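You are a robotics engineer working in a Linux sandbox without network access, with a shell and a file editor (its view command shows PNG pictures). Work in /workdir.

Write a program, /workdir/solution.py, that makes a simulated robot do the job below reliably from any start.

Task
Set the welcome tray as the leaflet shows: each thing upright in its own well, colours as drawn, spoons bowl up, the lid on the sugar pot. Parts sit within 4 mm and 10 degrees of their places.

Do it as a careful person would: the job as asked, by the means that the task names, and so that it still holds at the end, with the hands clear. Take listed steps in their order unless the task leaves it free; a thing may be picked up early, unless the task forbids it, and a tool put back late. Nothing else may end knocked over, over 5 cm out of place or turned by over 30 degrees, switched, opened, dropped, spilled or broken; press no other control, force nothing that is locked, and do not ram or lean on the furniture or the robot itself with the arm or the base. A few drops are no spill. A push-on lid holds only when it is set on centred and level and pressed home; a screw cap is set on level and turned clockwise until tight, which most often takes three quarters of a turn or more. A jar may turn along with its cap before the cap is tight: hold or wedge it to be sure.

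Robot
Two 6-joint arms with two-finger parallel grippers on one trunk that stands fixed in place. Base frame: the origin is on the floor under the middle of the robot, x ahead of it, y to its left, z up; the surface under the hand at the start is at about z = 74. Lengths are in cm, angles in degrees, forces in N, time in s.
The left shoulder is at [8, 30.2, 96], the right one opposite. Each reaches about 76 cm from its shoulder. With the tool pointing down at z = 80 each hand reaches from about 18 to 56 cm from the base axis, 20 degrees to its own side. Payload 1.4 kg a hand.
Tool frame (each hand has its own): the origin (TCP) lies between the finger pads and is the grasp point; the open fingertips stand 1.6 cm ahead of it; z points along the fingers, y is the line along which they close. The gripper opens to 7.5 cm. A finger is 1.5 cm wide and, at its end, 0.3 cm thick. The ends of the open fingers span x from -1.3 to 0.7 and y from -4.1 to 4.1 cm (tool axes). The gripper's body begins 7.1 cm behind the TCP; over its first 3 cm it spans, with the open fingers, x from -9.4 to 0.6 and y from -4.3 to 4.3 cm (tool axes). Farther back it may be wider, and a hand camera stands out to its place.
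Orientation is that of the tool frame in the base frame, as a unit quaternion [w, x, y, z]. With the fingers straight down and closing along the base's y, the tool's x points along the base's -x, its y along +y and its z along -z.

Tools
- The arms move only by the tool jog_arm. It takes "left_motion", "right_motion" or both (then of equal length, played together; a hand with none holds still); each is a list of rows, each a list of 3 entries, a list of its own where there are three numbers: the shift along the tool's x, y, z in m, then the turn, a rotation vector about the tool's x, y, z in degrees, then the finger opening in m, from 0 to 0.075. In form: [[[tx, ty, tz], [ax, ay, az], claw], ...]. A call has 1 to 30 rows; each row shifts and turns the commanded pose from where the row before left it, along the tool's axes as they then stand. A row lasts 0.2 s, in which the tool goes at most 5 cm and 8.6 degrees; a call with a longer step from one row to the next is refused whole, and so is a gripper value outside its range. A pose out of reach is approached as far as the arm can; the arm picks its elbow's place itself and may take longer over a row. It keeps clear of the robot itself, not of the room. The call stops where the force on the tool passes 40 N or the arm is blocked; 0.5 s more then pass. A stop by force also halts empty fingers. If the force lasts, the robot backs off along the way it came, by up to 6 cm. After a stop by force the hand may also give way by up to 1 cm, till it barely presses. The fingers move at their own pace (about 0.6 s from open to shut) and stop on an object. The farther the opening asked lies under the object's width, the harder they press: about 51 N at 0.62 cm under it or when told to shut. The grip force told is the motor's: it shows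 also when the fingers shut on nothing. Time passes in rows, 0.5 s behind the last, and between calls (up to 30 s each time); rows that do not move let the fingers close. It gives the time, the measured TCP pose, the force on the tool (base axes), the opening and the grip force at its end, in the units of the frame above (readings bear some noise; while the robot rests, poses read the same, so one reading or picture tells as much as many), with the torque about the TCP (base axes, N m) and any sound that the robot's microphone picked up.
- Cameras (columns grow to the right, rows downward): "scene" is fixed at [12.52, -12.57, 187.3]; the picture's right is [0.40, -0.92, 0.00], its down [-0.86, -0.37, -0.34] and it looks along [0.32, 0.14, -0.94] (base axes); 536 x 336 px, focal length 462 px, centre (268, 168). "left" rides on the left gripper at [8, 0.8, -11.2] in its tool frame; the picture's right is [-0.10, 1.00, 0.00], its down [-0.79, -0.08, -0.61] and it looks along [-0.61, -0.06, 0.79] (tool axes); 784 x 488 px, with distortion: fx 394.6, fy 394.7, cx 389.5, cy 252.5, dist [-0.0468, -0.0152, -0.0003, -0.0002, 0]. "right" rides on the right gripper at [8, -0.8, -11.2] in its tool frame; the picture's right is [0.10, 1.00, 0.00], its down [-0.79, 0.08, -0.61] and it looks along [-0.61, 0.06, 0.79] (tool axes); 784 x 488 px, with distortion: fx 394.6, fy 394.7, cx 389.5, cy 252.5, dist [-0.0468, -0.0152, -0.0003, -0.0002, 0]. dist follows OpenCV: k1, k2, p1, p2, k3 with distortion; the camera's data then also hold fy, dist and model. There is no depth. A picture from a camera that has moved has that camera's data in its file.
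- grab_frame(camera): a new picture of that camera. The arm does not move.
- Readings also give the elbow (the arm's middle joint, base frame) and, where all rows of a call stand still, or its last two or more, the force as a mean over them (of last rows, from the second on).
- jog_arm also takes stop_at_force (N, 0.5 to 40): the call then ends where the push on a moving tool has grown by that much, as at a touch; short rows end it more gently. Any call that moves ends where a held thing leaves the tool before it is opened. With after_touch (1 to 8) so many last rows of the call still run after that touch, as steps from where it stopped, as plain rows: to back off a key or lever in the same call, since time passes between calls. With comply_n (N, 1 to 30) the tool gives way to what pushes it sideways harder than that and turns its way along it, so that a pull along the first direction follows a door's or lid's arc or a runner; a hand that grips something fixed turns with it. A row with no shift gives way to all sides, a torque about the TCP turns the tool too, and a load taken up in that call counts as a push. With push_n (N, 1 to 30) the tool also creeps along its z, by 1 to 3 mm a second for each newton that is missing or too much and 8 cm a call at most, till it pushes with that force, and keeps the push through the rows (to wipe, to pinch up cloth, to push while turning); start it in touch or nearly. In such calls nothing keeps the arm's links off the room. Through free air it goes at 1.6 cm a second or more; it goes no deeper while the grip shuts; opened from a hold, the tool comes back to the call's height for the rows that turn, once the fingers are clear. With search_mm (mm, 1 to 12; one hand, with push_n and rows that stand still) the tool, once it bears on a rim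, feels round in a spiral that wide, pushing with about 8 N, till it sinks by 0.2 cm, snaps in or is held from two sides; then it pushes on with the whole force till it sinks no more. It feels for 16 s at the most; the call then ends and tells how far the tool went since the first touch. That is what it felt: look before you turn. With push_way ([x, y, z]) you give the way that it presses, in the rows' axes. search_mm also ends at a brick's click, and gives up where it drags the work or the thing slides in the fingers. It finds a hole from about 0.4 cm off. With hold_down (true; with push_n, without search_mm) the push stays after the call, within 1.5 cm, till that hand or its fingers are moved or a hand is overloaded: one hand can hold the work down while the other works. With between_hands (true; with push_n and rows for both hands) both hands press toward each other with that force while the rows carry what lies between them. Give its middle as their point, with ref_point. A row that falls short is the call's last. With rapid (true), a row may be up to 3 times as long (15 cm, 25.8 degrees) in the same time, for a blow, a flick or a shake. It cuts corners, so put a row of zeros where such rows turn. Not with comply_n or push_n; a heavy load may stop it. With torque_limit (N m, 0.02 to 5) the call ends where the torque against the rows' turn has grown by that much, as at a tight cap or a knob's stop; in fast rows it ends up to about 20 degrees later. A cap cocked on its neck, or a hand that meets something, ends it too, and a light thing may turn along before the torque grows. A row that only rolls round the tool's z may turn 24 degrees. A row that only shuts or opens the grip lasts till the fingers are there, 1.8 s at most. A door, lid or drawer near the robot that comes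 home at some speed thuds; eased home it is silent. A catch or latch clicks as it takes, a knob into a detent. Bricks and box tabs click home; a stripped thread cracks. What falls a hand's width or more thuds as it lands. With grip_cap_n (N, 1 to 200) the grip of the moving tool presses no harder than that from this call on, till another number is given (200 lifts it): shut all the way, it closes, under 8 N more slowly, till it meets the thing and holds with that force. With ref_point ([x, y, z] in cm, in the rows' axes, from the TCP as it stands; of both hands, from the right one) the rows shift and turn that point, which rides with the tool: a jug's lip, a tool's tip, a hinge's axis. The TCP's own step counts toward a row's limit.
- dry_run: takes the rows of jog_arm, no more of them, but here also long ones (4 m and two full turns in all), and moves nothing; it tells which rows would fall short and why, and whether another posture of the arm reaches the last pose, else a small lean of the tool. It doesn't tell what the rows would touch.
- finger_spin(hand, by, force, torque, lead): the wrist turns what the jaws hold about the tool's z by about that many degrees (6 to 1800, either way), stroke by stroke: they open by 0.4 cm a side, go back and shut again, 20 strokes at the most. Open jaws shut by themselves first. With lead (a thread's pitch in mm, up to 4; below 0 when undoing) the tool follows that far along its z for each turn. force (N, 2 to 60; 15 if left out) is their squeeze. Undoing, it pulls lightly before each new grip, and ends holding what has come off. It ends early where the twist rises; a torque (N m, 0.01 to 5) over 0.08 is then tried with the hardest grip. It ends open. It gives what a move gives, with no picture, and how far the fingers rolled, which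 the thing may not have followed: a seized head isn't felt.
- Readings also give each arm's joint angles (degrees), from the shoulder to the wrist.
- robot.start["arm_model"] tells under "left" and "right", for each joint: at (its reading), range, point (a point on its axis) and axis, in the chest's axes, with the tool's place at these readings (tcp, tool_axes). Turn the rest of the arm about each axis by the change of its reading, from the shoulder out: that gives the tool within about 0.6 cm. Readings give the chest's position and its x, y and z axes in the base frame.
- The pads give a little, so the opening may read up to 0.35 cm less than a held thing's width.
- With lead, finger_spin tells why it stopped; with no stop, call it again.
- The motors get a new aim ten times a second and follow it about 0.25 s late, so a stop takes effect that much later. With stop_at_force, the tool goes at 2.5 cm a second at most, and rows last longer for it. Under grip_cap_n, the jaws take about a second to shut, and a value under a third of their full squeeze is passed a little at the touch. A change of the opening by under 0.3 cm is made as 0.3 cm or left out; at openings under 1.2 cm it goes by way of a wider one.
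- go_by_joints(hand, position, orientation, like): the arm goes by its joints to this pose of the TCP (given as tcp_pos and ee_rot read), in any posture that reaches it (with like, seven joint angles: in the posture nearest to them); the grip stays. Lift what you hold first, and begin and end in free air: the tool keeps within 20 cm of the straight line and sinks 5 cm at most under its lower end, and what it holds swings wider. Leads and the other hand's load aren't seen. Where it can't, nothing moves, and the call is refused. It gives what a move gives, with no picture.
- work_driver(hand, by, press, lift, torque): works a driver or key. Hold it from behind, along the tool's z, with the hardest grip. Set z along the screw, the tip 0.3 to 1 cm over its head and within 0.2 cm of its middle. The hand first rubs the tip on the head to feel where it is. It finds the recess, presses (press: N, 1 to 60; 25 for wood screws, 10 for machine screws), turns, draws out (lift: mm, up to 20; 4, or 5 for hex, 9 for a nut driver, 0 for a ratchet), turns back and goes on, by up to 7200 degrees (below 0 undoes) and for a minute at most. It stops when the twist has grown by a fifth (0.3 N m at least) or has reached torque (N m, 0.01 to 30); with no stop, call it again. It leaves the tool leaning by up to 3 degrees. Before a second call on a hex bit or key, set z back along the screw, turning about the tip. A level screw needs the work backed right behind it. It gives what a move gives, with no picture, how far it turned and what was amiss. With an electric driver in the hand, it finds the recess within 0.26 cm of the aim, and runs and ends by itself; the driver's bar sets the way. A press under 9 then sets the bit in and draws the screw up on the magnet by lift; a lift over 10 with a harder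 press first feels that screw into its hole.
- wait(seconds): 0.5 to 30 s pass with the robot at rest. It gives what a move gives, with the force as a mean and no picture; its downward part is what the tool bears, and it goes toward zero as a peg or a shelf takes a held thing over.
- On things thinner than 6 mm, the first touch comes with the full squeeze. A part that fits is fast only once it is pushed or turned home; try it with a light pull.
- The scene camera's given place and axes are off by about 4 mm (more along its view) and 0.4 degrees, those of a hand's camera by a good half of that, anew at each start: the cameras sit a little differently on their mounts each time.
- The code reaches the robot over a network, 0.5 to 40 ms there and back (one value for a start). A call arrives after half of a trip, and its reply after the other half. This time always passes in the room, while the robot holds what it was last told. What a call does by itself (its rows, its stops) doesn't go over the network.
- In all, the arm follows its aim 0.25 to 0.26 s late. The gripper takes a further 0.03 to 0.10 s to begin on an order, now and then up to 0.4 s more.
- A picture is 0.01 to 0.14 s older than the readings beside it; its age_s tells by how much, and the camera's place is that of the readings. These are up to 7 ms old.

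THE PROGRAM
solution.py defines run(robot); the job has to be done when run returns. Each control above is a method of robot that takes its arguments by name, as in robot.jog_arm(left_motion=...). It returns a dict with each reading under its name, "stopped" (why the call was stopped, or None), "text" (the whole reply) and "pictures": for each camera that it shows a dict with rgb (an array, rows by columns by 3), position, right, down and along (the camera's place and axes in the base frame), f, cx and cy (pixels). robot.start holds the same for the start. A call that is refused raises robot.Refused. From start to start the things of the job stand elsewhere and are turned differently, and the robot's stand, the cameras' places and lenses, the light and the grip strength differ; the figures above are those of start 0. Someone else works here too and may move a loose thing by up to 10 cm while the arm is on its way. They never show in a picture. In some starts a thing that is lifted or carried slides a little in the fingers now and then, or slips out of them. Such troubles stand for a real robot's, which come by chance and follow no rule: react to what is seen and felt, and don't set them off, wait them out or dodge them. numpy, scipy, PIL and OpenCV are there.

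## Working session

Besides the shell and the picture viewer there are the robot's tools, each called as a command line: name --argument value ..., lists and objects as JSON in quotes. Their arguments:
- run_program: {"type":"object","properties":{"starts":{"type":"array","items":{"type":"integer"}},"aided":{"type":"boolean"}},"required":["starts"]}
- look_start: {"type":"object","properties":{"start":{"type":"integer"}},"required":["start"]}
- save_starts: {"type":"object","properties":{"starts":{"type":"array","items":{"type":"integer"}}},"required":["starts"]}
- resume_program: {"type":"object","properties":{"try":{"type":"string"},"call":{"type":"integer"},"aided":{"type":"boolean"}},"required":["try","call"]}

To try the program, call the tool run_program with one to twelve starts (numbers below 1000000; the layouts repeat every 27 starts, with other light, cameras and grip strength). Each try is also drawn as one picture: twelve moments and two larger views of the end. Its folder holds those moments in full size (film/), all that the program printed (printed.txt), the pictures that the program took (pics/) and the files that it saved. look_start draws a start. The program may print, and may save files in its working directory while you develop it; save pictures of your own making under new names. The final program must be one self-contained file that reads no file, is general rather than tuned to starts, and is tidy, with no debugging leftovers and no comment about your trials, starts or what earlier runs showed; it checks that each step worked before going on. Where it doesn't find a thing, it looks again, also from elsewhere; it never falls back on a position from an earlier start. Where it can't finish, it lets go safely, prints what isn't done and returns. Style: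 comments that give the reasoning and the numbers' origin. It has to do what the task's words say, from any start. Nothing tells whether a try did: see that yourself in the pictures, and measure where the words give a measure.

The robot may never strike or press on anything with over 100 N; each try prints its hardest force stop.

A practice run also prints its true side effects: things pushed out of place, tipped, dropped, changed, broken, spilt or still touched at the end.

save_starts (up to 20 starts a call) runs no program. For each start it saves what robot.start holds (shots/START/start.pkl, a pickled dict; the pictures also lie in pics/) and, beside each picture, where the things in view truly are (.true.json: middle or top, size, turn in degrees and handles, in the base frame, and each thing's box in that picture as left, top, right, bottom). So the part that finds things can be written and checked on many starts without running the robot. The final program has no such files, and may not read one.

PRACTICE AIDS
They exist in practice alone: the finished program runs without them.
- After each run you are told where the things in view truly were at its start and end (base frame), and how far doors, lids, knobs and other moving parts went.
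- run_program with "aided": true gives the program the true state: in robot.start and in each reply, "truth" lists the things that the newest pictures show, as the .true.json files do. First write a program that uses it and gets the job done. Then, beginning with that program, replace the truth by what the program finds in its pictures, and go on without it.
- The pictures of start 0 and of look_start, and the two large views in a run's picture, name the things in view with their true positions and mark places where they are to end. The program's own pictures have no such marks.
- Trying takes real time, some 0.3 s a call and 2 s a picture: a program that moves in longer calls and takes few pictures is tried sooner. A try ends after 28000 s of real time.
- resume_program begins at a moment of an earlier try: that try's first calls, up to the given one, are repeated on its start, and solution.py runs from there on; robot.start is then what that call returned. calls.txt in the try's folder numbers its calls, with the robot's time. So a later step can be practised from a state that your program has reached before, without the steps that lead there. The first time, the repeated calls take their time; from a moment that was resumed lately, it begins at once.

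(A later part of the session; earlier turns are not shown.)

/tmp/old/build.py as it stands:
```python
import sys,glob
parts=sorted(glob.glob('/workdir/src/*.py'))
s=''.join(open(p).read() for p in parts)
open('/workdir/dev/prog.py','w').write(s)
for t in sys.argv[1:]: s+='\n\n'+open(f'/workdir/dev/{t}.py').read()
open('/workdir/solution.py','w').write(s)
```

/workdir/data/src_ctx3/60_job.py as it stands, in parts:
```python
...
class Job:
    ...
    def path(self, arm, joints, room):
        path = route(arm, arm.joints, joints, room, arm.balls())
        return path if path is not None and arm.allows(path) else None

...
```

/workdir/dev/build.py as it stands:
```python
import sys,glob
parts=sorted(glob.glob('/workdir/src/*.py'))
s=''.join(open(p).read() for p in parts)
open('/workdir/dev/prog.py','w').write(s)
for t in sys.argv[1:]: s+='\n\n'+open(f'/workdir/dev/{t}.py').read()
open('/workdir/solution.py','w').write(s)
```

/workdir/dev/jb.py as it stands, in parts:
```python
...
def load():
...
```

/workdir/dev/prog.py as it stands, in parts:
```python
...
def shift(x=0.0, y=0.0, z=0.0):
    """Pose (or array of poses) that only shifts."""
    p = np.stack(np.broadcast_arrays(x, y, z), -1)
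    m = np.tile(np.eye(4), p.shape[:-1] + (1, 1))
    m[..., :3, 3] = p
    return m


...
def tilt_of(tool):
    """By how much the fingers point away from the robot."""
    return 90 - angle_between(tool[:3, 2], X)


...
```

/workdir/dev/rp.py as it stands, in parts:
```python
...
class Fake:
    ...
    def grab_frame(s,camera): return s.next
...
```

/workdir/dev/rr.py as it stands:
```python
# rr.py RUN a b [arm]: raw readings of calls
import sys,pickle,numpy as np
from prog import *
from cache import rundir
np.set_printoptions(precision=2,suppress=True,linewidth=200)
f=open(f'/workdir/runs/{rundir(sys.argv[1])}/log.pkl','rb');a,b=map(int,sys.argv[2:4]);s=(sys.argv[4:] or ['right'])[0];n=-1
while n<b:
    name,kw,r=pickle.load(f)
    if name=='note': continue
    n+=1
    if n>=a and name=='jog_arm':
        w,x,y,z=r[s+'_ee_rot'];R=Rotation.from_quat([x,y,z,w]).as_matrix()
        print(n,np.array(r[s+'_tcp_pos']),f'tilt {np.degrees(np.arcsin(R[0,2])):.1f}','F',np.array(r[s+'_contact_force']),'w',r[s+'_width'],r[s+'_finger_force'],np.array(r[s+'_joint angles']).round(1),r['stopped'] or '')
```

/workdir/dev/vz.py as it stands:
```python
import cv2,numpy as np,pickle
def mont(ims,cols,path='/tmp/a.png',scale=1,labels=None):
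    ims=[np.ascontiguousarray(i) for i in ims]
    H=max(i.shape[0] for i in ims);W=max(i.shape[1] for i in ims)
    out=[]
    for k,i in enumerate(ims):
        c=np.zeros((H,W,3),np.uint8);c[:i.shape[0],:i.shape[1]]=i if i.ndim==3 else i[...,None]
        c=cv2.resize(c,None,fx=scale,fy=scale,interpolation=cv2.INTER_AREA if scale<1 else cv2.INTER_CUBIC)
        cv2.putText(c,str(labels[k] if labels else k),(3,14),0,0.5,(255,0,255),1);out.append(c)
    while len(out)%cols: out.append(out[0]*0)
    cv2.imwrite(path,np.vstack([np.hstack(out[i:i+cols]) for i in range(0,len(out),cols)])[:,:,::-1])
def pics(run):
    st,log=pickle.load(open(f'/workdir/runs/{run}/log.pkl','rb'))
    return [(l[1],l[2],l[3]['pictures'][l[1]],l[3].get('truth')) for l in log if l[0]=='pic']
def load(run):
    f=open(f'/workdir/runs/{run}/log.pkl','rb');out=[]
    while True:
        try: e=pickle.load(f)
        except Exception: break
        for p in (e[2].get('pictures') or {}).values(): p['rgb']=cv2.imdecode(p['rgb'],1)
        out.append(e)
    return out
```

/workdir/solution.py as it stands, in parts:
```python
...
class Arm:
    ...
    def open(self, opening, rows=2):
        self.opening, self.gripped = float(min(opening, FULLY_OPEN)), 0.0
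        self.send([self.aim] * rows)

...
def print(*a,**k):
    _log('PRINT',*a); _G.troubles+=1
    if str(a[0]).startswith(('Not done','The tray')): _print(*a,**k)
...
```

```bash
cd /workdir/dev; export OMP_NUM_THREADS=1; python rr.py 044_start20 484 503 | cut -c1-150; sed -n 1018,1075p ../runs/044_start20/log.txt | grep -v "pic " | cut -c1-160; python ov.py 044_start20 99:card:8 100:card:8 101:card:8 102:card:8 103:yellow:10 104:yellow:10 105:yellow:10 106:yellow:10 107:yellow:10
```

```text
484 [ 54.26 -12.2   86.51] tilt 22.9 F [-0.7  1.9  2.5] w 0.11 51.2 [ 30.4  50.3   0.   64.3  49.8 109.9 -56.2] 
485 [ 54.26 -12.22  86.52] tilt 23.0 F [-0.8  1.4  2. ] w 0.11 50.9 [ 30.4  50.3   0.   64.2  49.9 109.9 -56.3] 
486 [ 54.26 -12.02  86.44] tilt 22.8 F [-1.1  1.1  2.5] w 0.11 50.9 [ 30.8  51.3   0.   62.6  51.1 110.7 -55.6] 
489 [ 54.23 -11.98  86.46] tilt 23.0 F [-1.  -0.5  0.2] w 0.11 51.1 [ 30.9  51.2   0.   62.8  50.9 110.7 -55.7] 
490 [ 56.08 -11.59  87.4 ] tilt 28.0 F [ 3.4  1.1 -0.7] w 1.24 1.6 [ 30.8  51.1   0.   62.6  46.2 112.7 -56.8] 
491 [ 56.31 -10.94  86.14] tilt 27.6 F [-0.6 -1.7  1.1] w 1.22 0.1 [ 32.7  58.2   0.   53.7  52.  118.6 -55.7] 
492 [ 56.26 -10.95  86.07] tilt 27.3 F [-2.2 -0.8  1.4] w 2.91 0.0 [ 32.7  58.6   0.   53.2  52.5 118.6 -55.7] 
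493 [ 56.92 -11.04  85.91] tilt 28.4 F [-6.5 -0.3  2.6] w 2.88 0.0 [ 32.8  60.6   0.   50.8  52.8 120.8 -56.1] 
494 [ 57.02 -11.04  86.  ] tilt 27.3 F [-7.8  1.5  5.6] w 2.86 0.1 [ 32.8  62.5   0.   46.8  56.2 120.7 -56.6] 
495 [ 56.98 -11.03  85.98] tilt 27.9 F [-6.6 -0.7  2.9] w 2.86 0.0 [ 32.8  61.4   0.   49.   54.3 120.8 -56.4] 
498 [ 58.1  -10.76  86.06] tilt 30.6 F [-3.7 -1.5  0.7] w 0.0 30.8 [ 32.4  61.3   0.   49.6  50.3 120.8 -57.3] 
499 [ 58.12 -10.8   86.11] tilt 30.2 F [-0.6  1.  -0.3] w 0.0 30.8 [ 32.3  61.4   0.   49.1  50.9 120.5 -57.4] 
501 [ 58.12 -10.81  86.11] tilt 30.2 F [ 0.   1.  -0.2] w 0.0 30.9 [ 32.3  61.4   0.   49.1  50.9 120.5 -57.4] 
502 [ 57.62 -10.81  85.96] tilt 28.6 F [-3.5 -0.9 -0.2] w 1.19 0.1 [ 32.4  61.8   0.   48.1  53.1 119.7 -56.9] 
503 [ 58.05 -10.62  89.05] tilt 28.6 F [ 0.5  0.2 -1.2] w 1.2 0.1 [ 32.1  62.7   0.   38.9  61.1 118.9 -57. ] 
1299 ===== card cpu 227
1299 PRINT card: nothing found that can be moved there
1299 SEARCH ['card']
1356 SEARCHED, missing []
1370   confirm spoon True spoon 1 c-0.24 s0.90 d0.10 [ -0.92 -11.42  80.94] err[-0.07  0.01 -0.06] tilt 4/5
1370   confirm spoon None spoon 2 c-0.11 s0.53 d0.09 [ -0.17 -15.4   80.99] err[ 0.68 -3.97 -0.01] tilt 4/5
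1370   confirm shortbread True shortbread 1 c0.72 s0.98 d0.03 [ 6.11 -3.66 79.6 ] err[-0.04 -0.03 -0.  ] tilt 0/0
1370   confirm shortbread True shortbread 2 c0.74 s0.99 d0.01 [ 6.12 -8.06 79.6 ] err[-0.03 -0.03  0.  ] tilt 0/0
1370   confirm gold capsule True gold capsule 2 c0.77 s1.00 d0.08 [-7.43  5.21 77.66] err[ 0.02 -0.06 -0.04] tilt 1/0
1370   confirm gold capsule True gold capsule 1 c0.49 s0.80 d0.03 [-7.49 15.23 77.72] err[ 0.06 -0.04  0.02] tilt 0/0
1370   confirm milk True milk c0.32 s0.93 d0.04 [  6.09 -14.27  80.41] err[-0.06 -0.04  0.01] tilt 1/0
1370   confirm teal capsule True teal capsule 2 c0.78 s1.00 d0.04 [-7.45  0.16 77.67] err[-0.   -0.01 -0.03] tilt 1/0
1370   confirm yellow tea True yellow tea c0.70 s0.99 d0.06 [ 6.11  2.65 78.98] err[ 0.06 -0.02 -0.02] tilt 1/0
1370   confirm orange jam True orange jam c0.40 s0.81 d0.03 [-0.68  8.01 78.17] err[-0.03 -0.06 -0.03] tilt 1/0
1370   confirm red jam True red jam c0.46 s0.83 d0.05 [-0.69 14.21 78.19] err[ 0.06 -0.06 -0.01] tilt 0/0
1370   confirm blue tea True blue tea c0.42 s0.99 d0.03 [ 6.09 14.25 78.95] err[ 0.04 -0.02 -0.05] tilt 1/0
1370   confirm green tea True green tea c0.68 s0.97 d0.07 [ 6.1   8.45 78.96] err[ 0.05 -0.02 -0.04] tilt 1/0
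1370   confirm cup True cup 1 c0.50 s0.78 d0.04 [-7.31 -5.83 79.24] err[-0.01  0.04  0.13] tilt 0/0
1370   confirm lid True lid c0.78 s0.94 d0.05 [-0.07 -5.53 80.85] 
1370   confirm cup True cup 2 c0.41 s0.80 d0.10 [ -7.27 -14.05  79.18] err[-0.07 -0.02  0.07] tilt 1/0
1370   confirm purple jam True purple jam c0.54 s0.79 d0.03 [-0.72  1.73 78.14] err[ 0.03 -0.04 -0.06] tilt 1/0
1370   confirm teal capsule True teal capsule 1 c0.77 s1.00 d0.11 [-7.45 10.18 77.64] err[-0.    0.01 -0.06] tilt 1/0
1370   confirm card None card c0.01 s0.46 d0.05 [10.6   1.98 81.06] 
1372 PRINT The tray is set.
1372 END cpu 241
```

View /tmp/a.png

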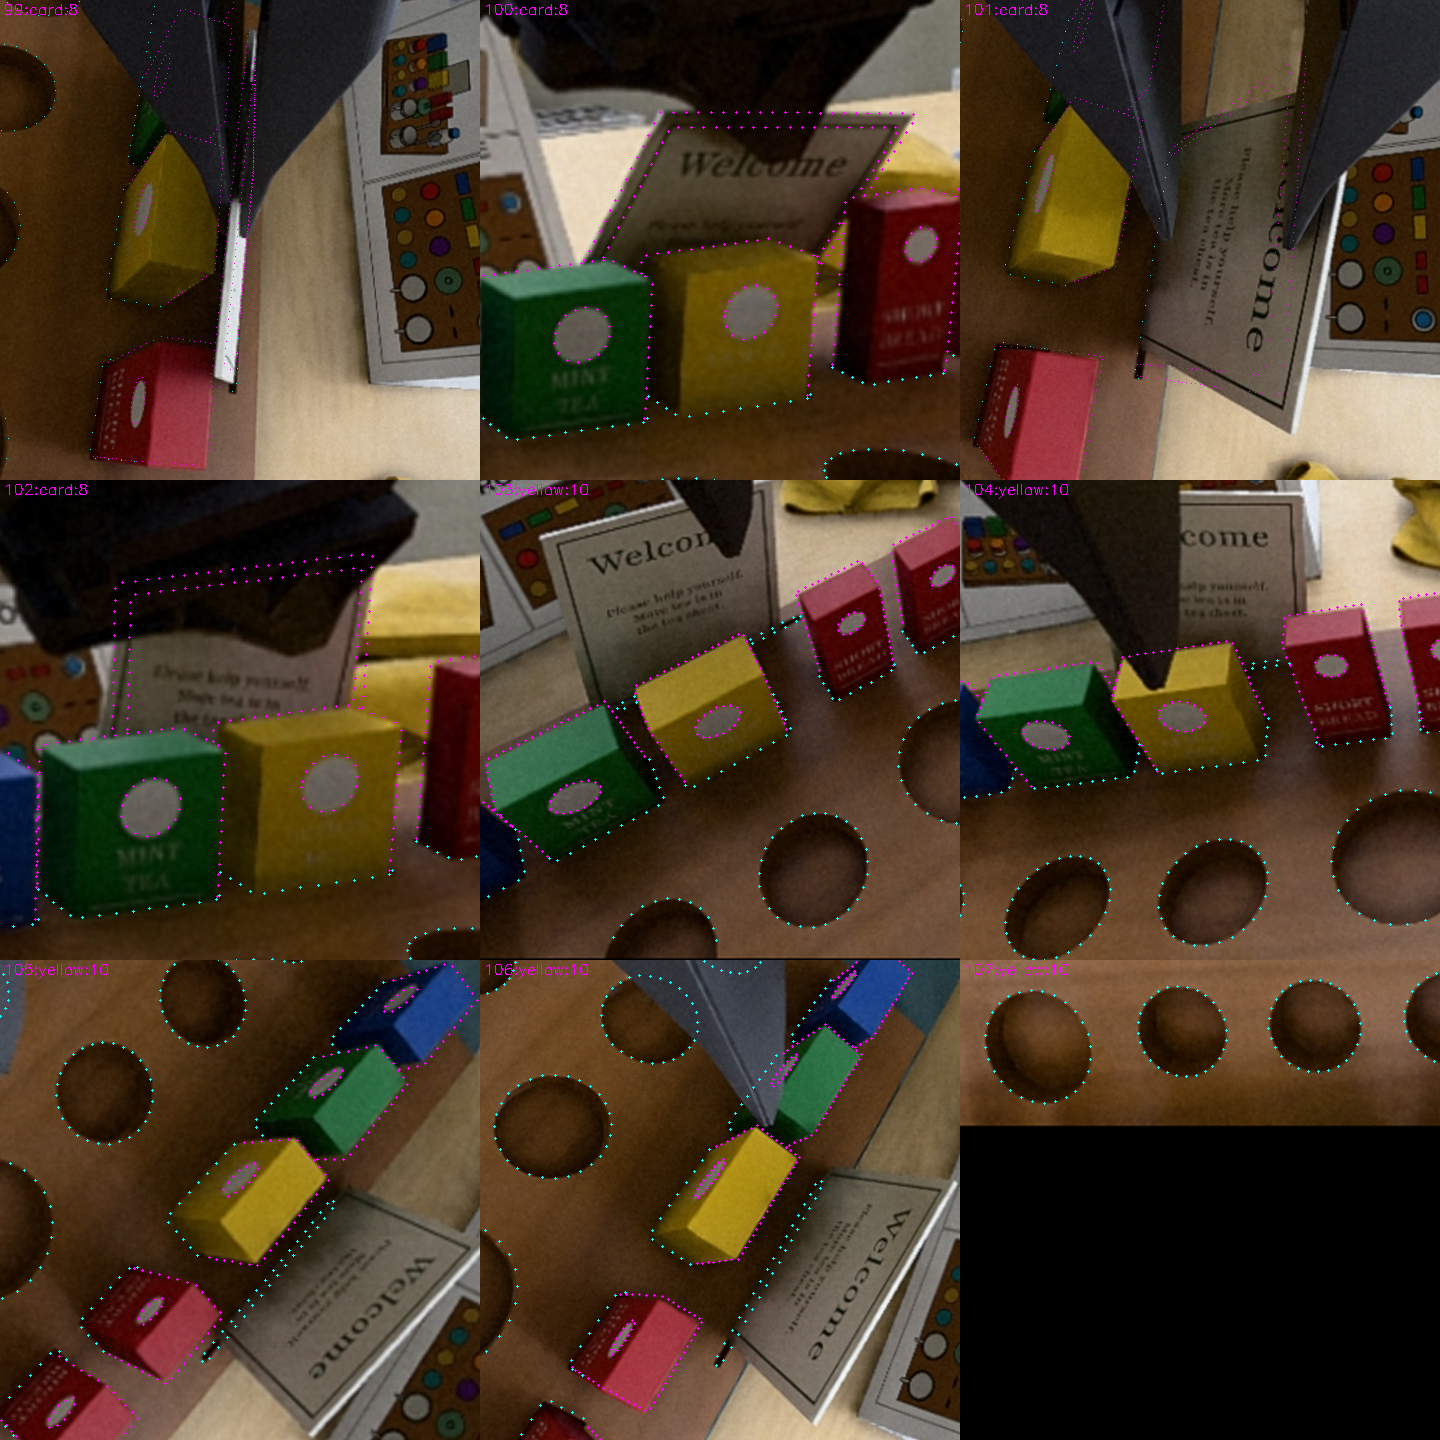

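```bash
cd /workdir/dev; export OMP_NUM_THREADS=1; cat > /tmp/t2.py <<'E'
import pickle,glob,os,numpy as np,re
from scipy.spatial.transform import Rotation
np.set_printoptions(precision=2,suppress=True,linewidth=200)
for d in sorted(glob.glob('/workdir/runs/0[34]*')):
    if not os.path.exists(d+'/log.pkl') or not os.path.exists(d+'/log.txt'): continue
    src=open(d+'/solution.py').read() if os.path.exists(d+'/solution.py') else ''
    if 'like a chisel' not in src: continue
    f=open(d+'/log.pkl','rb');prev=None;seq=[]
    while True:
        try: name,kw,r=pickle.load(f)
        except Exception: break
        if name=='jog_arm': seq.append((kw,{k:v for k,v in r.items() if k not in('pictures','truth')}))
    for i in range(1,len(seq)-6):
        kw,r=seq[i];p=seq[i-1][1]
        for s in('right','left'):
            m=kw.get(s+'_motion')
            if m and abs(m[0][2]-.012)<1e-6 and 0.05<p[s+'_width']<.3:
                w,x,y,z=p[s+'_ee_rot'];R=Rotation.from_quat([x,y,z,w]).as_matrix()
                print(d[14:],s[0],f'tilt {np.degrees(np.arcsin(R[0,2])):.0f}','jump',np.array(r[s+'_tcp_pos'])-p[s+'_tcp_pos'],'F0',np.array(p[s+'_contact_force']),'M0',np.array(p[s+'_moment']),'w',p[s+'_width'],'F1',np.array(r[s+'_contact_force']),'Fmax',max(np.linalg.norm(q[1][s+'_contact_force']) for q in seq[i+1:i+6]).round(1))
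E
python /tmp/t2.py; cat ../src/55_plan.py
```

```text
031_start8 r tilt 29 jump [0.02 0.02 0.19] F0 [-1.8  0.1 -0.3] M0 [-0.04 -0.02  0.  ] w 0.1 F1 [-2.4 -1.6 -0.6] Fmax 5.5
032_start8 r tilt 14 jump [ 0.06 -0.04 -0.04] F0 [-1.8  0.6 -1. ] M0 [-0.03 -0.04  0.  ] w 0.12 F1 [ 2.4 -0.6  0.3] Fmax 2.9
032_start8 r tilt 14 jump [-0.03 -0.13 -0.08] F0 [12.3 -2.2  1.6] M0 [0.06 0.2  0.09] w 0.12 F1 [ 1.8  0.3 -0.3] Fmax 4.0
032_start8 r tilt 14 jump [ 0.2  -0.04  0.37] F0 [-1.4  0.3 -0.8] M0 [ 0.02 -0.02  0.01] w 0.12 F1 [-2.2  0.8 -0.7] Fmax 6.6
032_start8 r tilt 14 jump [-0.01  0.    0.  ] F0 [ 0.2  0.  -0.9] M0 [-0.01  0.02  0.04] w 0.12 F1 [ 0.  -0.4 -0.1] Fmax 11.2
032_start8 r tilt 25 jump [-0.02  0.01 -0.01] F0 [1.4 0.5 0. ] M0 [-0.04  0.02  0.04] w 0.12 F1 [ 2.8  1.  -0.7] Fmax 4.1
033_start0 r tilt 20 jump [0.59 0.16 0.25] F0 [8.2 5.9 1.4] M0 [-0.16  0.1   0.01] w 0.1 F1 [-0.3  0.1 -0.9] Fmax 9.2
033_start12 r tilt 12 jump [0.22 0.04 0.01] F0 [-4.1 -0.6  0.5] M0 [0.   0.09 0.  ] w 0.13 F1 [1.9 0.8 0. ] Fmax 9.1
033_start14 r tilt 23 jump [0.63 0.17 0.05] F0 [6.8 4.6 1.3] M0 [-0.12  0.07 -0.06] w 0.12 F1 [0.9 0.5 0.4] Fmax 3.5
034_start15 r tilt 12 jump [0.64 0.28 0.15] F0 [ 0.5  0.5 -0.8] M0 [-0.03  0.    0.03] w 0.11 F1 [-0.2 -0.5 -0.6] Fmax 4.1
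034_start18 r tilt 25 jump [0.73 0.25 0.39] F0 [-0.4 -0.4  0.4] M0 [ 0.   -0.02 -0.02] w 0.11 F1 [5.3 1.9 0.7] Fmax 9.8
035_start12 r tilt 11 jump [ 0.03  0.   -0.01] F0 [0.5 0.8 0.4] M0 [-0.04  0.   -0.04] w 0.13 F1 [ 0.6  0.6 -1. ] Fmax 4.2
035_start12 r tilt 12 jump [ 0.16 -0.02 -0.01] F0 [-0.8  0.   0.9] M0 [-0.03  0.1   0.08] w 0.13 F1 [-0.2  0.4  0. ] Fmax 3.5
035_start17 r tilt 23 jump [0.69 0.1  0.36] F0 [1.6 0.8 0.6] M0 [-0.01  0.01  0.03] w 0.14 F1 [0.5 0.4 0.6] Fmax 15.2
035_start7 r tilt 16 jump [0.65 0.35 0.11] F0 [ 1.2  0.9 -0.2] M0 [-0.01  0.02 -0.01] w 0.1 F1 [ 1.3  0.4 -0.1] Fmax 5.2
035_start7 r tilt 11 jump [0.13 0.1  0.06] F0 [ 2.4 -0.2  0.5] M0 [-0.12  0.04 -0.04] w 0.14 F1 [1.8 0.7 1.1] Fmax 2.8
036_start17 r tilt 24 jump [0.66 0.31 0.45] F0 [ 5.9  3.2 -0.7] M0 [-0.03  0.   -0.05] w 0.12 F1 [ 1.2  0.8 -0.4] Fmax 12.2
036_start17 r tilt 12 jump [0.46 0.11 0.12] F0 [ 1.2 -0.5  0.3] M0 [-0.02 -0.01  0.  ] w 0.14 F1 [ 1.  -0.4  0.2] Fmax 8.7
037_start21 r tilt 24 jump [0.83 0.32 0.62] F0 [1.2 1.  0.3] M0 [ 0.01  0.01 -0.01] w 0.09 F1 [1.5 0.5 0. ] Fmax 8.8
037_start21 r tilt 15 jump [-0.02  0.1  -0.01] F0 [1.2 0.4 0.1] M0 [-0.09  0.02 -0.07] w 0.07 F1 [ 2.4  0.6 -0.2] Fmax 9.5
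037_start24 r tilt 26 jump [ 0.58 -0.07  0.12] F0 [-0.4  0.1 -0.8] M0 [0.03 0.03 0.  ] w 0.11 F1 [ 9.   4.3 -1.4] Fmax 11.4
037_start24 r tilt 16 jump [-0.04 -0.07 -0.11] F0 [11.8 -0.2  1.1] M0 [-0.01  0.15  0.01] w 0.08 F1 [-0.2 -0.2  0.3] Fmax 8.0
037_start9 r tilt 25 jump [ 0.75 -0.04  0.54] F0 [4.3 2.1 2.2] M0 [-0.05  0.09  0.02] w 0.12 F1 [2.4 0.6 1.2] Fmax 8.8
037_start9 r tilt 15 jump [0.74 0.15 0.35] F0 [-0.5  0.5  0.3] M0 [-0.04 -0.01 -0.01] w 0.12 F1 [-7.1 -0.6 -0.6] Fmax 7.9
038_start15 r tilt 12 jump [ 0.22 -0.09  0.04] F0 [ 1.1 -1.1  1.1] M0 [ 0.03  0.   -0.02] w 0.11 F1 [0.  0.3 0.6] Fmax 6.6
038_start17 r tilt 21 jump [ 0.   -0.02  0.  ] F0 [0.7 0.8 0.3] M0 [-0.04  0.03  0.02] w 0.12 F1 [ 1.7 -0.1  0.2] Fmax 3.7
038_start18 r tilt 25 jump [0.57 0.18 0.53] F0 [-2.4 -0.5 -1.3] M0 [0.02 0.   0.01] w 0.11 F1 [-2.7 -0.9  0.1] Fmax 3.5
038_start7 r tilt 16 jump [0.38 0.18 0.  ] F0 [-2.6 -0.8 -1.1] M0 [ 0.06 -0.04  0.  ] w 0.14 F1 [1.2 0.2 0.3] Fmax 6.8
040_start13 r tilt 12 jump [0.47 0.22 0.1 ] F0 [2.3 1.6 1.6] M0 [-0.05  0.12  0.02] w 0.1 F1 [-1.2  0.  -0.6] Fmax 4.5
040_start18 r tilt 25 jump [0.05 0.02 0.04] F0 [-1.6 -0.3 -0.2] M0 [0.01 0.03 0.01] w 0.11 F1 [ 0.2 -0.3 -0.7] Fmax 9.0
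040_start19 r tilt 11 jump [ 0.16  0.04 -0.01] F0 [2.4 1.5 0.9] M0 [-0.03  0.03 -0.02] w 0.1 F1 [ 1.2  0.7 -0.1] Fmax 3.7
040_start7 r tilt 16 jump [0.6  0.3  0.24] F0 [-1.8 -1.2  0.3] M0 [-0.01  0.02  0.01] w 0.14 F1 [2.2 1.2 0.3] Fmax 7.3
041_start1 r tilt 17 jump [1.08 0.17 0.49] F0 [-2.9 -2.1 -0.6] M0 [ 0.01 -0.01  0.04] w 0.13 F1 [6.4 3.8 0.7] Fmax 14.1
041_start26 r tilt 22 jump [0.68 0.12 0.39] F0 [-1.8 -1.7 -0.4] M0 [-0.01  0.02  0.01] w 0.12 F1 [7.2 5.4 1.2] Fmax 9.9
041_start3 r tilt 13 jump [0.8  0.43 0.11] F0 [-2.5 -2.1 -1.1] M0 [ 0.02 -0.05  0.02] w 0.12 F1 [-5.7 -3.9 -2.2] Fmax 10.0
041_start4 r tilt 13 jump [0.52 0.07 0.01] F0 [-2.9 -1.  -1.1] M0 [ 0.01 -0.05 -0.01] w 0.1 F1 [ 0.4  0.  -1. ] Fmax 10.6
042_start1 r tilt 10 jump [ 0.08 -0.04  0.03] F0 [-1.6 -0.3  0.6] M0 [-0.07  0.04  0.04] w 0.13 F1 [0.9 0.4 0.3] Fmax 4.3
044_start10 r tilt 9 jump [0.23 0.06 0.02] F0 [-1.  -1.3 -0.2] M0 [ 0.02 -0.03  0.02] w 0.14 F1 [-0.9 -0.6  0.1] Fmax 3.4
044_start11 r tilt 16 jump [1.07 0.48 0.33] F0 [9.6 4.4 1.5] M0 [-0.15  0.1  -0.05] w 0.14 F1 [-8.2 -3.8 -0.5] Fmax 9.3
044_start16 r tilt 8 jump [0.11 0.01 0.2 ] F0 [-2.  -1.  -0.9] M0 [ 0.04 -0.03  0.  ] w 0.11 F1 [-0.3 -0.2 -0.7] Fmax 3.0
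044_start20 r tilt 23 jump [1.85 0.39 0.94] F0 [-1.  -0.5  0.2] M0 [-0.01  0.    0.03] w 0.11 F1 [ 3.4  1.1 -0.7] Fmax 9.7
044_start6 r tilt 25 jump [0.09 0.03 0.13] F0 [-2.3 -0.4  0.1] M0 [-0.02 -0.02 -0.02] w 0.12 F1 [-1.7 -1.5 -0.8] Fmax 4.2
044_start9 r tilt 25 jump [0.63 0.1  0.28] F0 [1.8 0.4 0.9] M0 [-0.03  0.05 -0.03] w 0.12 F1 [-5.2 -3.3 -0.6] Fmax 10.5


# ------------------------------------------------------------------------------------ planning

# The tool's angle from a thing's axis; when it is positive, the camera's side is the lower one.
# Only -35 and 55 to 62 clear the table both while a thing lies and once it stands.
LEANS = (-150, -120, -105, -90, -75, -60, -35, -28, -15, 0, 12, 24, 36, 46, 55, 62, 75, 90, 105, 120, 150)
GRIP = [("tool", float, (4, 4)), ("width", float), ("span", float), ("cost", float)]
PAD = np.array([-0.2, 0, 0.6])   # the middle of the part of the pads that grips
TAKE, RELEASE = 1.0, 0.6         # by how much the fingers have to open beyond a thing's width, at least
CARD_PINCH = 9.8                 # the fingertips pinch the top 1.4 cm of the card, about this height
SLANT = 0.6                      # the sine of the steepest line along which the fingers may close


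def grips(headings, width, heights, leans=LEANS, asides=(0,), depths=(PAD[2],), span=None, cost=0.0):
    """Tool poses in a thing's frame; of each list of places the first is the best.

    The pads hold the thing `width` apart, at the tool's z `depths`; on the way they pass its `span`.
    """
    return np.array([(shift(z=height) @ turn(Z, heading) @ shift(aside) @ turn(Y, 180 - lean) @ shift(-PAD[0], 0, -depth),
                      width, span or width, cost + 0.6 * i + 0.5 * abs(aside) + k)
                     for heading, lean, aside, (i, height), (k, depth)
                     in itertools.product(headings, leans, asides, enumerate(heights), enumerate(depths))], GRIP)


def carton_grips(depth, width, heights):
    return np.r_[grips([0], width, heights, depths=(0.6, 1.1)),
                 grips([90], depth, heights, asides=(0, width / 4, -width / 4))]


def endwise_grips(length, asides):
    """Grips on a carton's top and bottom, for when it lies crosswise where only a slanting hand reaches."""
    crosswise = grips([0, 180], length, asides, leans=np.arange(0, 180, 15), depths=(0.6, 1.1), cost=3)
    crosswise["tool"] = shift(z=length / 2) @ turn(X, 90) @ crosswise["tool"]
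    return crosswise


GRIPS = {
    **{name: np.r_[carton_grips(2.2, 4.6, (4.6, 5.4, 3.4)), endwise_grips(6.4, (0, 1, -1))] for name in KINDS if "tea" in name},
    "shortbread": carton_grips(1.6, 3.0, (5.6, 6.5, 4.0)),
    "milk": np.r_[grips([0], 4.2, (4.9, 4.0)), grips([0], 2.85, [8.55], cost=3)],
    "card": grips([90, 270], 0.2, [CARD_PINCH + 0.3], leans=(-15, 0, 12), span=1.0),
    **{name: grips([0], 4.0, (3.3, 3.8, 2.5), depths=(0.6, 1.1)) for name in KINDS if "jam" in name},
    "pot": grips([0], 5.2, (3.0, 3.4)),
    "lid": grips([0], 1.3, [2.3], depths=[1.05]),
    "spoon": grips([0, 180], 2.1, [9.0]),
    **{name: grips([0], 3.4, (2.7, 2.2, 1.7, 1.2), depths=(0.6, 1.1), span=3.6) for name in KINDS if "capsule" in name},
    "cup": grips(np.arange(0, 360, 15), 5.7, (4.4, 3.4)),
}


def way_up(tools, up=Z):
    """The steepest direction in which the fingers can leave a thing."""
    closing = tools[..., :3, 1]
    return unit(up - closing * (closing @ up)[..., None])


@functools.lru_cache(maxsize=None)
def usable_grips(name, up):
    """Which grips the open hand can take from above, if `up` is that direction in the thing's frame."""
    kind, tools, up = KINDS[name], GRIPS[name]["tool"], unit(np.array(up))
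    usable = (tools[:, :3, 2] @ up < -0.2) & (abs(tools[:, :3, 1] @ up) < SLANT)
    balls = hand_balls(GRIPS[name]["span"][usable] + TAKE)
    centres, way = apply(tools[usable], balls[..., :3]), way_up(tools[usable], up)
    depth = np.full(centres.shape[:2], -np.inf)
    for height in (0, 0.7, 1.5, 2.5, 4, 6, 8):
        points = centres + height * way[:, None]
        near = np.linalg.norm(points - kind.middle, axis=-1) < kind.size + balls[..., 3] + 0.3
        for solid in kind.solids:
            depth[near] = np.maximum(depth[near], solid.depth(points[near]))
    usable[usable] = (depth + balls[..., 3]).max(1, initial=-1) < -0.15
    return usable


def equivalents(kind, poses):
    """The poses spun about the thing's own axis in all ways that look the same."""
    return (poses[..., None, :, :] @ turn(Z, np.linspace(0, 360, kind.symmetry or 24, endpoint=False))).reshape(-1, 4, 4)


def askew(seat, tilt, lean=0.0):
    """The pose that the card would have in line with fingers of that tilt, while it has that lean in its slot.

    The card is held by its faces, and with the tool upright the slots are often out of reach.
    So the tool tilts away from the robot, and the card stands askew between the fingers.
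    """
    return SEATS[seat][0] @ turn(Y, -lean) @ shift(z=CARD_PINCH) @ turn(Y, lean - tilt) @ shift(z=-CARD_PINCH)


def tilt_of(tool):
    """By how much the fingers point away from the robot."""
    return 90 - angle_between(tool[:3, 2], X)


def swung(tool, angle):
    """The tool turned away from the robot about the wrist; a degree is 0.4 cm at the fingers and 0.6 at the card's foot."""
    wrist = apply(tool, -(HAND + WRIST) * Z)
    return shift(*wrist) @ turn(Y, -angle) @ shift(*-wrist) @ tool


def on_free_spots(kind, attitudes, room):
    """The attitudes set down on the freest spots of the mat."""
    points = grid(*[np.arange(low + 2.5, high - 2.4, 1.0) for low, high in MAT], [85.0])
    walls = Obstacles([(*p[:6], 100) for p in room.prisms if p[6] > MAT_Z])
    merit = walls.distance(points) - 0.002 * abs(points[:, 1]) + 0.002 * points[:, 0]
    places = []
    for _ in range(20 if attitudes else 0):
        spot = points[merit.argmax()]
        merit[np.linalg.norm(points - spot, axis=1) < 6] = -np.inf
        poses = lowered(kind, shift(*spot) @ np.array(attitudes) @ shift(*-kind.middle))
        plans = apply(poses, kind.bumpers) * (1, 1, 0) + (0, 0, 85)
        places += list(poses[(walls.distance(plans).min(1) > 0.9) & inside(plans, MAT, -0.5).all(1)])
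    return places


def headings(pose):
    """A pose's attitude, turned about the vertical in steps of 30 degrees."""
    return list(turn(Z, np.arange(0, 360, 30)) @ shift(*-pose[:3, 3]) @ pose)


def resting_places(thing, room):
    """Where a thing may wait for another grip: upright if it can stand, as it is, and halfway between."""
    kind = thing.kind
    attitudes = headings(np.eye(4))[:12 // (kind.symmetry or 12) * kind.stands]
    if thing.pose[2, 2] < 0.7:
        attitudes += headings(levelled(kind, thing.pose)[0])
    if thing.pose[2, 2] < -0.7:
        attitudes += headings(kind.rests[1])
    return on_free_spots(kind, attitudes, room)


def rate(arm, tools, openings, room, fussy, margin=1.0):
    """Joint angles and costs of tool poses; `fussy` weighs the lean, which spoils the camera's view.

    A pose needs 1.5 degrees to the joints' stops and 1.7 mm of room, times the `margin`.
    """
    joints = arm.solve(tools)
    slack = arm.slack(joints)
    i = np.nonzero(slack > 1.5 * margin)[0]
    slack[i] = np.minimum(slack[i], arm.slack(arm.solve(shift(z=3) @ tools[i])) + 2)
    i = np.nonzero(slack > 1.5 * margin)[0]
    cost = np.full(len(tools), np.inf)
    for part in np.array_split(i, 1 + len(i) // 3000):
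        balls = hand_balls(openings[part])
        # The controller keeps about 0.7 cm from the foot plate.
        gap = np.minimum(room.clearance(tools[part], balls), arm.off_platform(joints[part], balls) - 0.7).clip(max=1.5)
        lean = np.degrees(np.arctan2(-tools[part, 2, 0], -tools[part, 2, 2]))
        awkward = fussy[part] * (np.maximum(abs(lean - 10) - 15, 0) / 12) ** 2 + 8 * tools[part, 2, 1] ** 2
        cost[part] = np.where(gap > 0.17 * margin, 1.2 / np.maximum(gap, 0.1) - 0.8 + 12 / (slack[part] + 1) + awkward, np.inf)
    return joints, cost


class Plan:
    """The cheapest chain of moves that brings a thing to one of its goals.

    A place is a set of equivalent poses: where the thing is, its goal, or a resting place.  The
    table lists which arm can hold it at which pose with which grip; a move joins two rows that
    share arm and grip.
    """
    START, GOAL = 0, 1
    MOVE = 10.0                   # the cost of one more move, against that of tight or awkward ones
    ROW = [("arm", int), ("pose", int), ("grip", int), ("joints", float, 6), ("cost", float)]

    def __init__(self, thing, goals, seat, arms, room, tried):
        """The `goals` are poses, in that `seat` if any; rows like those already `tried` cost more."""
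        self.thing, self.arms, self.room, self.tried, self.grips = thing, arms, room, tried, GRIPS[thing.name]
        self.seats = {self.START: thing.seat, self.GOAL: seat}
        places = [[(thing.pose, 0.0)], [(pose, 0.0) for pose in goals]] + [[(pose, 0.0)] for pose in resting_places(thing, room)]
        for k, name in self.seats.items():
            if name and thing.name == "card":
                places[k] = [(askew(name, tilt), tilt / (1 + 4 * k)) for tilt in range(12 * k, 37, 1 + k)]
        entries = [(same, k, price) for k, place in enumerate(places) for pose, price in place
                   for same in equivalents(thing.kind, pose)]
        self.poses, self.place, self.price = (np.array(column) for column in zip(*entries))
        self.fussy = np.where(self.place == self.GOAL, 1.0, 0.6)
        self.table = self.rows(self.place <= self.GOAL)
        self.searched = False
        self.solve()

    def rows(self, which):
        usable = np.zeros((len(self.poses), len(self.grips)), bool)
        for k in np.nonzero(which)[0]:
            usable[k] = usable_grips(self.thing.name, tuple((self.poses[k, 2, :3] * 25).round() + 0.0))
        pose, grip = np.nonzero(usable)
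        tools = self.poses[pose] @ self.grips["tool"][grip]
        openings = self.grips["span"][grip] + np.where(self.place[pose] == self.GOAL, RELEASE, TAKE)
        tables = []
        for k, arm in enumerate(self.arms):
            joints, cost = rate(arm, tools, openings, self.room, self.fussy[pose])
            table = np.zeros(len(pose), self.ROW)
            table["arm"], table["pose"], table["grip"] = k, pose, grip
            table["joints"], table["cost"] = joints, cost + self.price[pose]
            tables.append(table[np.isfinite(cost)])
        table = np.concatenate(tables)
        for row in self.tried:
            table["cost"][self.like(table, row)] += 6
        return table

    @staticmethod
    def like(table, row):
        return (table["arm"] == row["arm"]) & (abs(table["joints"] - row["joints"]).max(1, initial=0) < 8)

    def solve(self):
        """Finds the cost to go from each place; resting places count only if there's no easy direct move."""
        t = self.table
        place = self.place[t["pose"]]
        self.to_go = np.full(self.place.max() + 1, np.inf)
        self.to_go[self.GOAL] = 0
        for _ in range(5):
            self.arrive = np.where(place == self.START, np.inf, t["cost"] + self.to_go[place])
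            finish = np.full((len(self.arms), len(self.grips)), np.inf)
            np.minimum.at(finish, (t["arm"], t["grip"]), self.arrive)
            self.leave = self.MOVE + t["cost"] + self.grips["cost"][t["grip"]] + finish[t["arm"], t["grip"]]
            np.minimum.at(self.to_go, place, self.leave)
        self.cost = self.to_go[self.START]
        if self.cost > 2 * self.MOVE + 2 and not self.searched:
            self.searched = True
            self.table = np.r_[t, self.rows(self.place > self.GOAL)]
            self.solve()

    def first_move(self):
        """The table's rows for taking the thing and for setting it down."""
        t = self.table
        take = t[np.where(self.place[t["pose"]] == self.START, self.leave, np.inf).argmin()]
        return take, t[np.where((t["arm"] == take["arm"]) & (t["grip"] == take["grip"]), self.arrive, np.inf).argmin()]

    def forbid(self, row):
        """Strikes out a row that proved impossible, and all with nearly the same posture."""
        self.table = self.table[~self.like(self.table, row)]
        self.solve()

    def targets(self, arm, opening, room):
        """Where to set the thing down as it really lies in the hand: pose, joint angles and place, best first."""
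        # Setting it down anywhere, or back where it was, or however it hangs, is better than letting it fall.
        anyhow = on_free_spots(self.thing.kind, headings(arm.tool @ arm.hold), room)
        poses, place = np.array([*self.poses, *anyhow]), np.r_[self.place, np.full(len(anyhow), -1)]
        price = np.r_[self.price + np.minimum(self.to_go, 100)[self.place] + 100 * (self.place == self.START), np.full(len(anyhow), 1000)]
        tools = poses @ inv(arm.hold)
        joints, cost = rate(arm, tools, np.full(len(tools), opening), room, np.r_[self.fussy, np.zeros(len(anyhow))], 0.1)
        cost += price
        cost[(tools[:, 2, 2] > -0.1) | (abs(tools[:, 2, 1]) > SLANT)] = np.inf
        return [(poses[k], joints[k], place[k]) for k in np.argsort(cost)[:np.isfinite(cost).sum()]]
```

```bash
cd /workdir/dev; cat res.sh xw.py xc.py; cat > /tmp/mk.py <<'E'
import pickle,sys
f=open('/workdir/runs/044_start20/log.pkl','rb');n=-1;K={}
while n<497:
    name,kw,r=pickle.load(f)
    if name=='note': continue
    n+=1
    if n>=489 and name=='jog_arm': K[n]=kw['right_motion']
open('/workdir/solution.py','w').write(f'''
import numpy as np
from scipy.spatial.transform import Rotation
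K={K}
def run(robot):
    def go(tag,rows,**o):
        r=robot.jog_arm(right_motion=rows,**o);w,x,y,z=r['right_ee_rot'];R=Rotation.from_quat([x,y,z,w]).as_matrix()
        print(tag,r['right_tcp_pos'],round(np.degrees(np.arcsin(R[0,2])),1),r['right_contact_force'],r['right_width'],r['right_finger_force'],r['stopped'] or '')
    still=lambda w,n:[[[0,0,0],[0,0,0],w]]*n
    go('ease',still(0,4),grip_cap_n=9)
    robot.grab_frame(camera='right')
    go('lead',[[a,b,0] for a,b,c in K[491]])
    robot.grab_frame(camera='right')
    go('open',still(.012,2))
    robot.grab_frame(camera='right')
    for n in(492,493,494,495): go(n,K[n])
    robot.grab_frame(camera='right');robot.grab_frame(camera='left')
''')
E
python /tmp/mk.py; sed -n '488,492p' ../runs/044_start20/calls.txt
```

```text
# res.sh RUN N [again] [budget]: build for resume
python build.py rec spy ${5:-xw}; echo "_RES='/workdir/runs/$1/job_$2.pk';_AGAIN=${3:-1};_CB=${4:-200}" >> ../solution.py
# resume the whole job
def _locate(J): _restore(J,_RES); _G.budget=_G.R.n+_CB
Job.locate_tray=_locate
Job.survey=lambda J:None
# only the card, several times
def _work(J):
    if _RES: _restore(J,_RES)
    else: J.locate_tray(); J.survey()
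    _G.maxtr=6; _G.budget=_G.R.n+_CB
    J.fulfil('card')
    for k in range(_AGAIN):
        if J.placed('card'):
            _log('===== again')
            try: J.advance('card',[])
            except Trouble as t:
                print(t); J.recover(); J.fulfil('card')
    raise _Abort()
Job.work=_work
_RES=None;_AGAIN=1;_CB=250
_ex=examine
def examine(name,g,v,b,reach=.5,known=False):
    r=_ex(name,g,v,b,reach,known)
    if name=='card' and _G.J.arms[0].load: _log('  slotfit',between(SEATS['card'][0],r.pose),r.seat,f's{r.share:.2f}')
    return r
def _cn(arm,T): return apply(T@arm.hold,np.array([-.1,4.5*SIDE[arm.name],0]))-(10.25,2+4.5*SIDE[arm.name],77.4)
def _a_gl(arm,r,b,t,*a,**k):
    if arm.load and arm.load.name=='card':
        near=abs(arm.tool[1,3])<15
        _log('     cc','aim',_cn(arm,t) if near else t[:3,3],'is',_cn(arm,arm.tool) if near else arm.tool[:3,3],'w',arm.width,'f',arm.reply[arm.name+'_finger_force'])
_wrap(Arm,'glide',_a_gl)
_wrap(Job,'check_load',lambda J,r,b,arm:_log('     cc seen',_cn(arm,arm.tool),between(np.eye(4),arm.load.pose)[3:]))
_wrap(Job,'confirm',lambda J,r,b,th,v:_log('     cardpose',between(SEATS['card'][0],_G.seen.pose)) if th.name=='card' and _G.seen and th.seat!='card 2' else None)
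488 744.2 s grab_frame
489 746.3 s jog_arm
490 747.6 s jog_arm
491 749.8 s jog_arm
492 750.9 s jog_arm
```

resume_program --try "044_start20" --call 489 --aided true

```text
start 20: the program ran to its end; ended at 758 s after 12 calls; force stops 0; side effects: none; picture: runs/045_start20/film.png
truly, at the start (base frame, cm): blue tea carton middle [57.2, 16.8, 78.4], turned -5.0 degrees; green tea carton middle [57.8, 37.0, 76.3], turned 172.0 degrees; shortbread packet middle [35.0, 18.4, 79.0], turned -177.0 degrees; shortbread packet middle [40.3, 12.4, 79.0], turned 168.0 degrees; small milk bottle middle [49.2, 10.2, 79.8], turned -144.0 degrees; mini red jam jar middle [29.9, 20.1, 77.4], turned -86.0 degrees; mini orange jam jar middle [29.4, -17.8, 77.4], turned -133.0 degrees; mini purple jam jar middle [40.0, 26.5, 77.4], turned -90.0 degrees; gold coffee capsule middle [34.3, 13.6, 76.7], turned 178.0 degrees; teal coffee capsule middle [29.4, -25.7, 76.7], turned 4.0 degrees; gold coffee capsule middle [28.6, 11.9, 76.7], turned -23.0 degrees; teal coffee capsule middle [30.2, -2.0, 76.7], turned -133.0 degrees; blue rimmed cup middle [40.5, -37.8, 78.1], turned 97.0 degrees; coffee spoon middle [57.4, -35.2, 80.9], turned -90.0 degrees; blue rimmed cup middle [30.7, -47.8, 78.1], turned -168.0 degrees; coffee spoon middle [57.4, -40.0, 80.9], turned -90.0 degrees
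truly, at the end (base frame, cm): blue tea carton middle [54.3, 1.7, 79.0], turned -90.0 degrees; green tea carton middle [54.3, -4.1, 79.0], turned -89.0 degrees; yellow tea carton middle [54.3, -9.8, 79.0], turned -90.0 degrees; shortbread packet middle [54.3, -20.6, 79.6], turned 90.0 degrees; shortbread packet middle [54.3, -16.2, 79.6], turned 90.0 degrees; small milk bottle middle [54.2, -26.8, 80.4], turned -153.0 degrees; mini red jam jar middle [29.9, 20.1, 77.4], turned -86.0 degrees; mini orange jam jar middle [29.4, -17.8, 77.4], turned -133.0 degrees; mini purple jam jar middle [40.0, 26.5, 77.4], turned -90.0 degrees; gold coffee capsule middle [34.3, 13.6, 76.7], turned 178.0 degrees; gold coffee capsule middle [28.6, 11.9, 76.7], turned -23.0 degrees; teal coffee capsule middle [30.2, -2.0, 76.7], turned -133.0 degrees; blue rimmed cup middle [40.5, -37.8, 78.1], turned 97.0 degrees; coffee spoon middle [57.4, -35.2, 80.9], turned -90.0 degrees; blue rimmed cup middle [30.7, -47.8, 78.1], turned -168.0 degrees; coffee spoon middle [57.4, -40.0, 80.9], turned -90.0 degrees
ease [54.2, -11.93, 86.45] 23.1 [1.6, 1.5, 2.2] 0.16 12.3 
lead [55.1, -11.12, 86.63] 24.8 [-5.5, -1.5, 3.3] 0.33 11.7 
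open [54.28, -11.25, 86.48] 23.0 [0.0, 1.3, 0.1] 1.19 0.2 
492 [54.33, -11.24, 86.59] 23.0 [-1.4, -0.5, -0.4] 2.88 0.0 
493 [58.37, -10.82, 85.5] 27.1 [-5.1, -2.2, -0.1] 2.88 0.1 
494 [59.36, -10.88, 85.5] 27.5 [-0.8, 0.2, 0.8] 2.88 0.0 
495 [59.01, -10.94, 85.29] 27.5 [1.5, 0.6, 0.2] 2.88 0.0
```

```bash
cd /workdir/dev; ls ../runs/045_start20/pics | tail; python - <<'E'
import pickle,numpy as np
from prog import *
np.set_printoptions(precision=2,suppress=True,linewidth=200)
f=open('/workdir/runs/044_start20/log.pkl','rb');n=-1;A=None
while n<497:
    name,kw,r=pickle.load(f)
    if name=='note': continue
    n+=1
    if n>=489 and name=='jog_arm':
        w,x,y,z=r['right_ee_rot'];M=shift(*r['right_tcp_pos']);M[:3,:3]=Rotation.from_quat([x,y,z,w]).as_matrix()
        if A is None: A=M;continue
        for s,a,c in kw['right_motion']:
            S=shift(*np.array(s)*100);S[:3,:3]=Rotation.from_rotvec(a,degrees=True).as_matrix();A=A@S
        print(n,len(kw['right_motion']),'aim',A[:3,3],round(tilt_of(A),1),'is',M[:3,3],round(tilt_of(M),1),[l for l in r['text'].split('\n') if 'reach' in l or 'short' in l or 'sound' in l])
E
python - <<'E'
import glob,cv2,vz
fs=sorted(glob.glob('/workdir/runs/045_start20/pics/*.png'));print(len(fs),fs[-8:])
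E
```

```text
537_right.json
537_right.png
540_right.json
540_right.png
542_right.json
542_right.png
547_right.json
547_right.png
548_left.json
548_left.png
490 2 aim [ 54.23 -11.98  86.46] 23.0 is [ 56.08 -11.59  87.4 ] 28.0 []
491 8 aim [ 56.17 -11.01  85.8 ] 27.0 is [ 56.31 -10.94  86.14] 27.6 []
492 2 aim [ 56.17 -11.01  85.8 ] 27.0 is [ 56.26 -10.95  86.07] 27.3 []
493 8 aim [ 58.39 -11.04  85.75] 31.0 is [ 56.92 -11.04  85.91] 28.4 []
494 6 aim [ 59.31 -10.92  85.64] 31.2 is [ 57.02 -11.04  86.  ] 27.3 []
495 6 aim [ 58.92 -10.9   86.09] 31.9 is [ 56.98 -11.03  85.98] 27.9 []
5 ['/workdir/runs/045_start20/pics/537_right.png', '/workdir/runs/045_start20/pics/540_right.png', '/workdir/runs/045_start20/pics/542_right.png', '/workdir/runs/045_start20/pics/547_right.png', '/workdir/runs/045_start20/pics/548_left.png']
```

```bash
cd /workdir/dev; python - <<'E'
import glob,cv2,vz,numpy as np
fs=sorted(glob.glob('/workdir/runs/045_start20/pics/*.png'))
ims=[np.clip((cv2.imread(f)[::-1,::-1,::-1]/255.)**.7*255,0,255).astype(np.uint8)[40:440,160:620] for f in fs]
vz.mont(ims,3,labels=[f[-13:-4] for f in fs])
E
```

```text
(no output)
```

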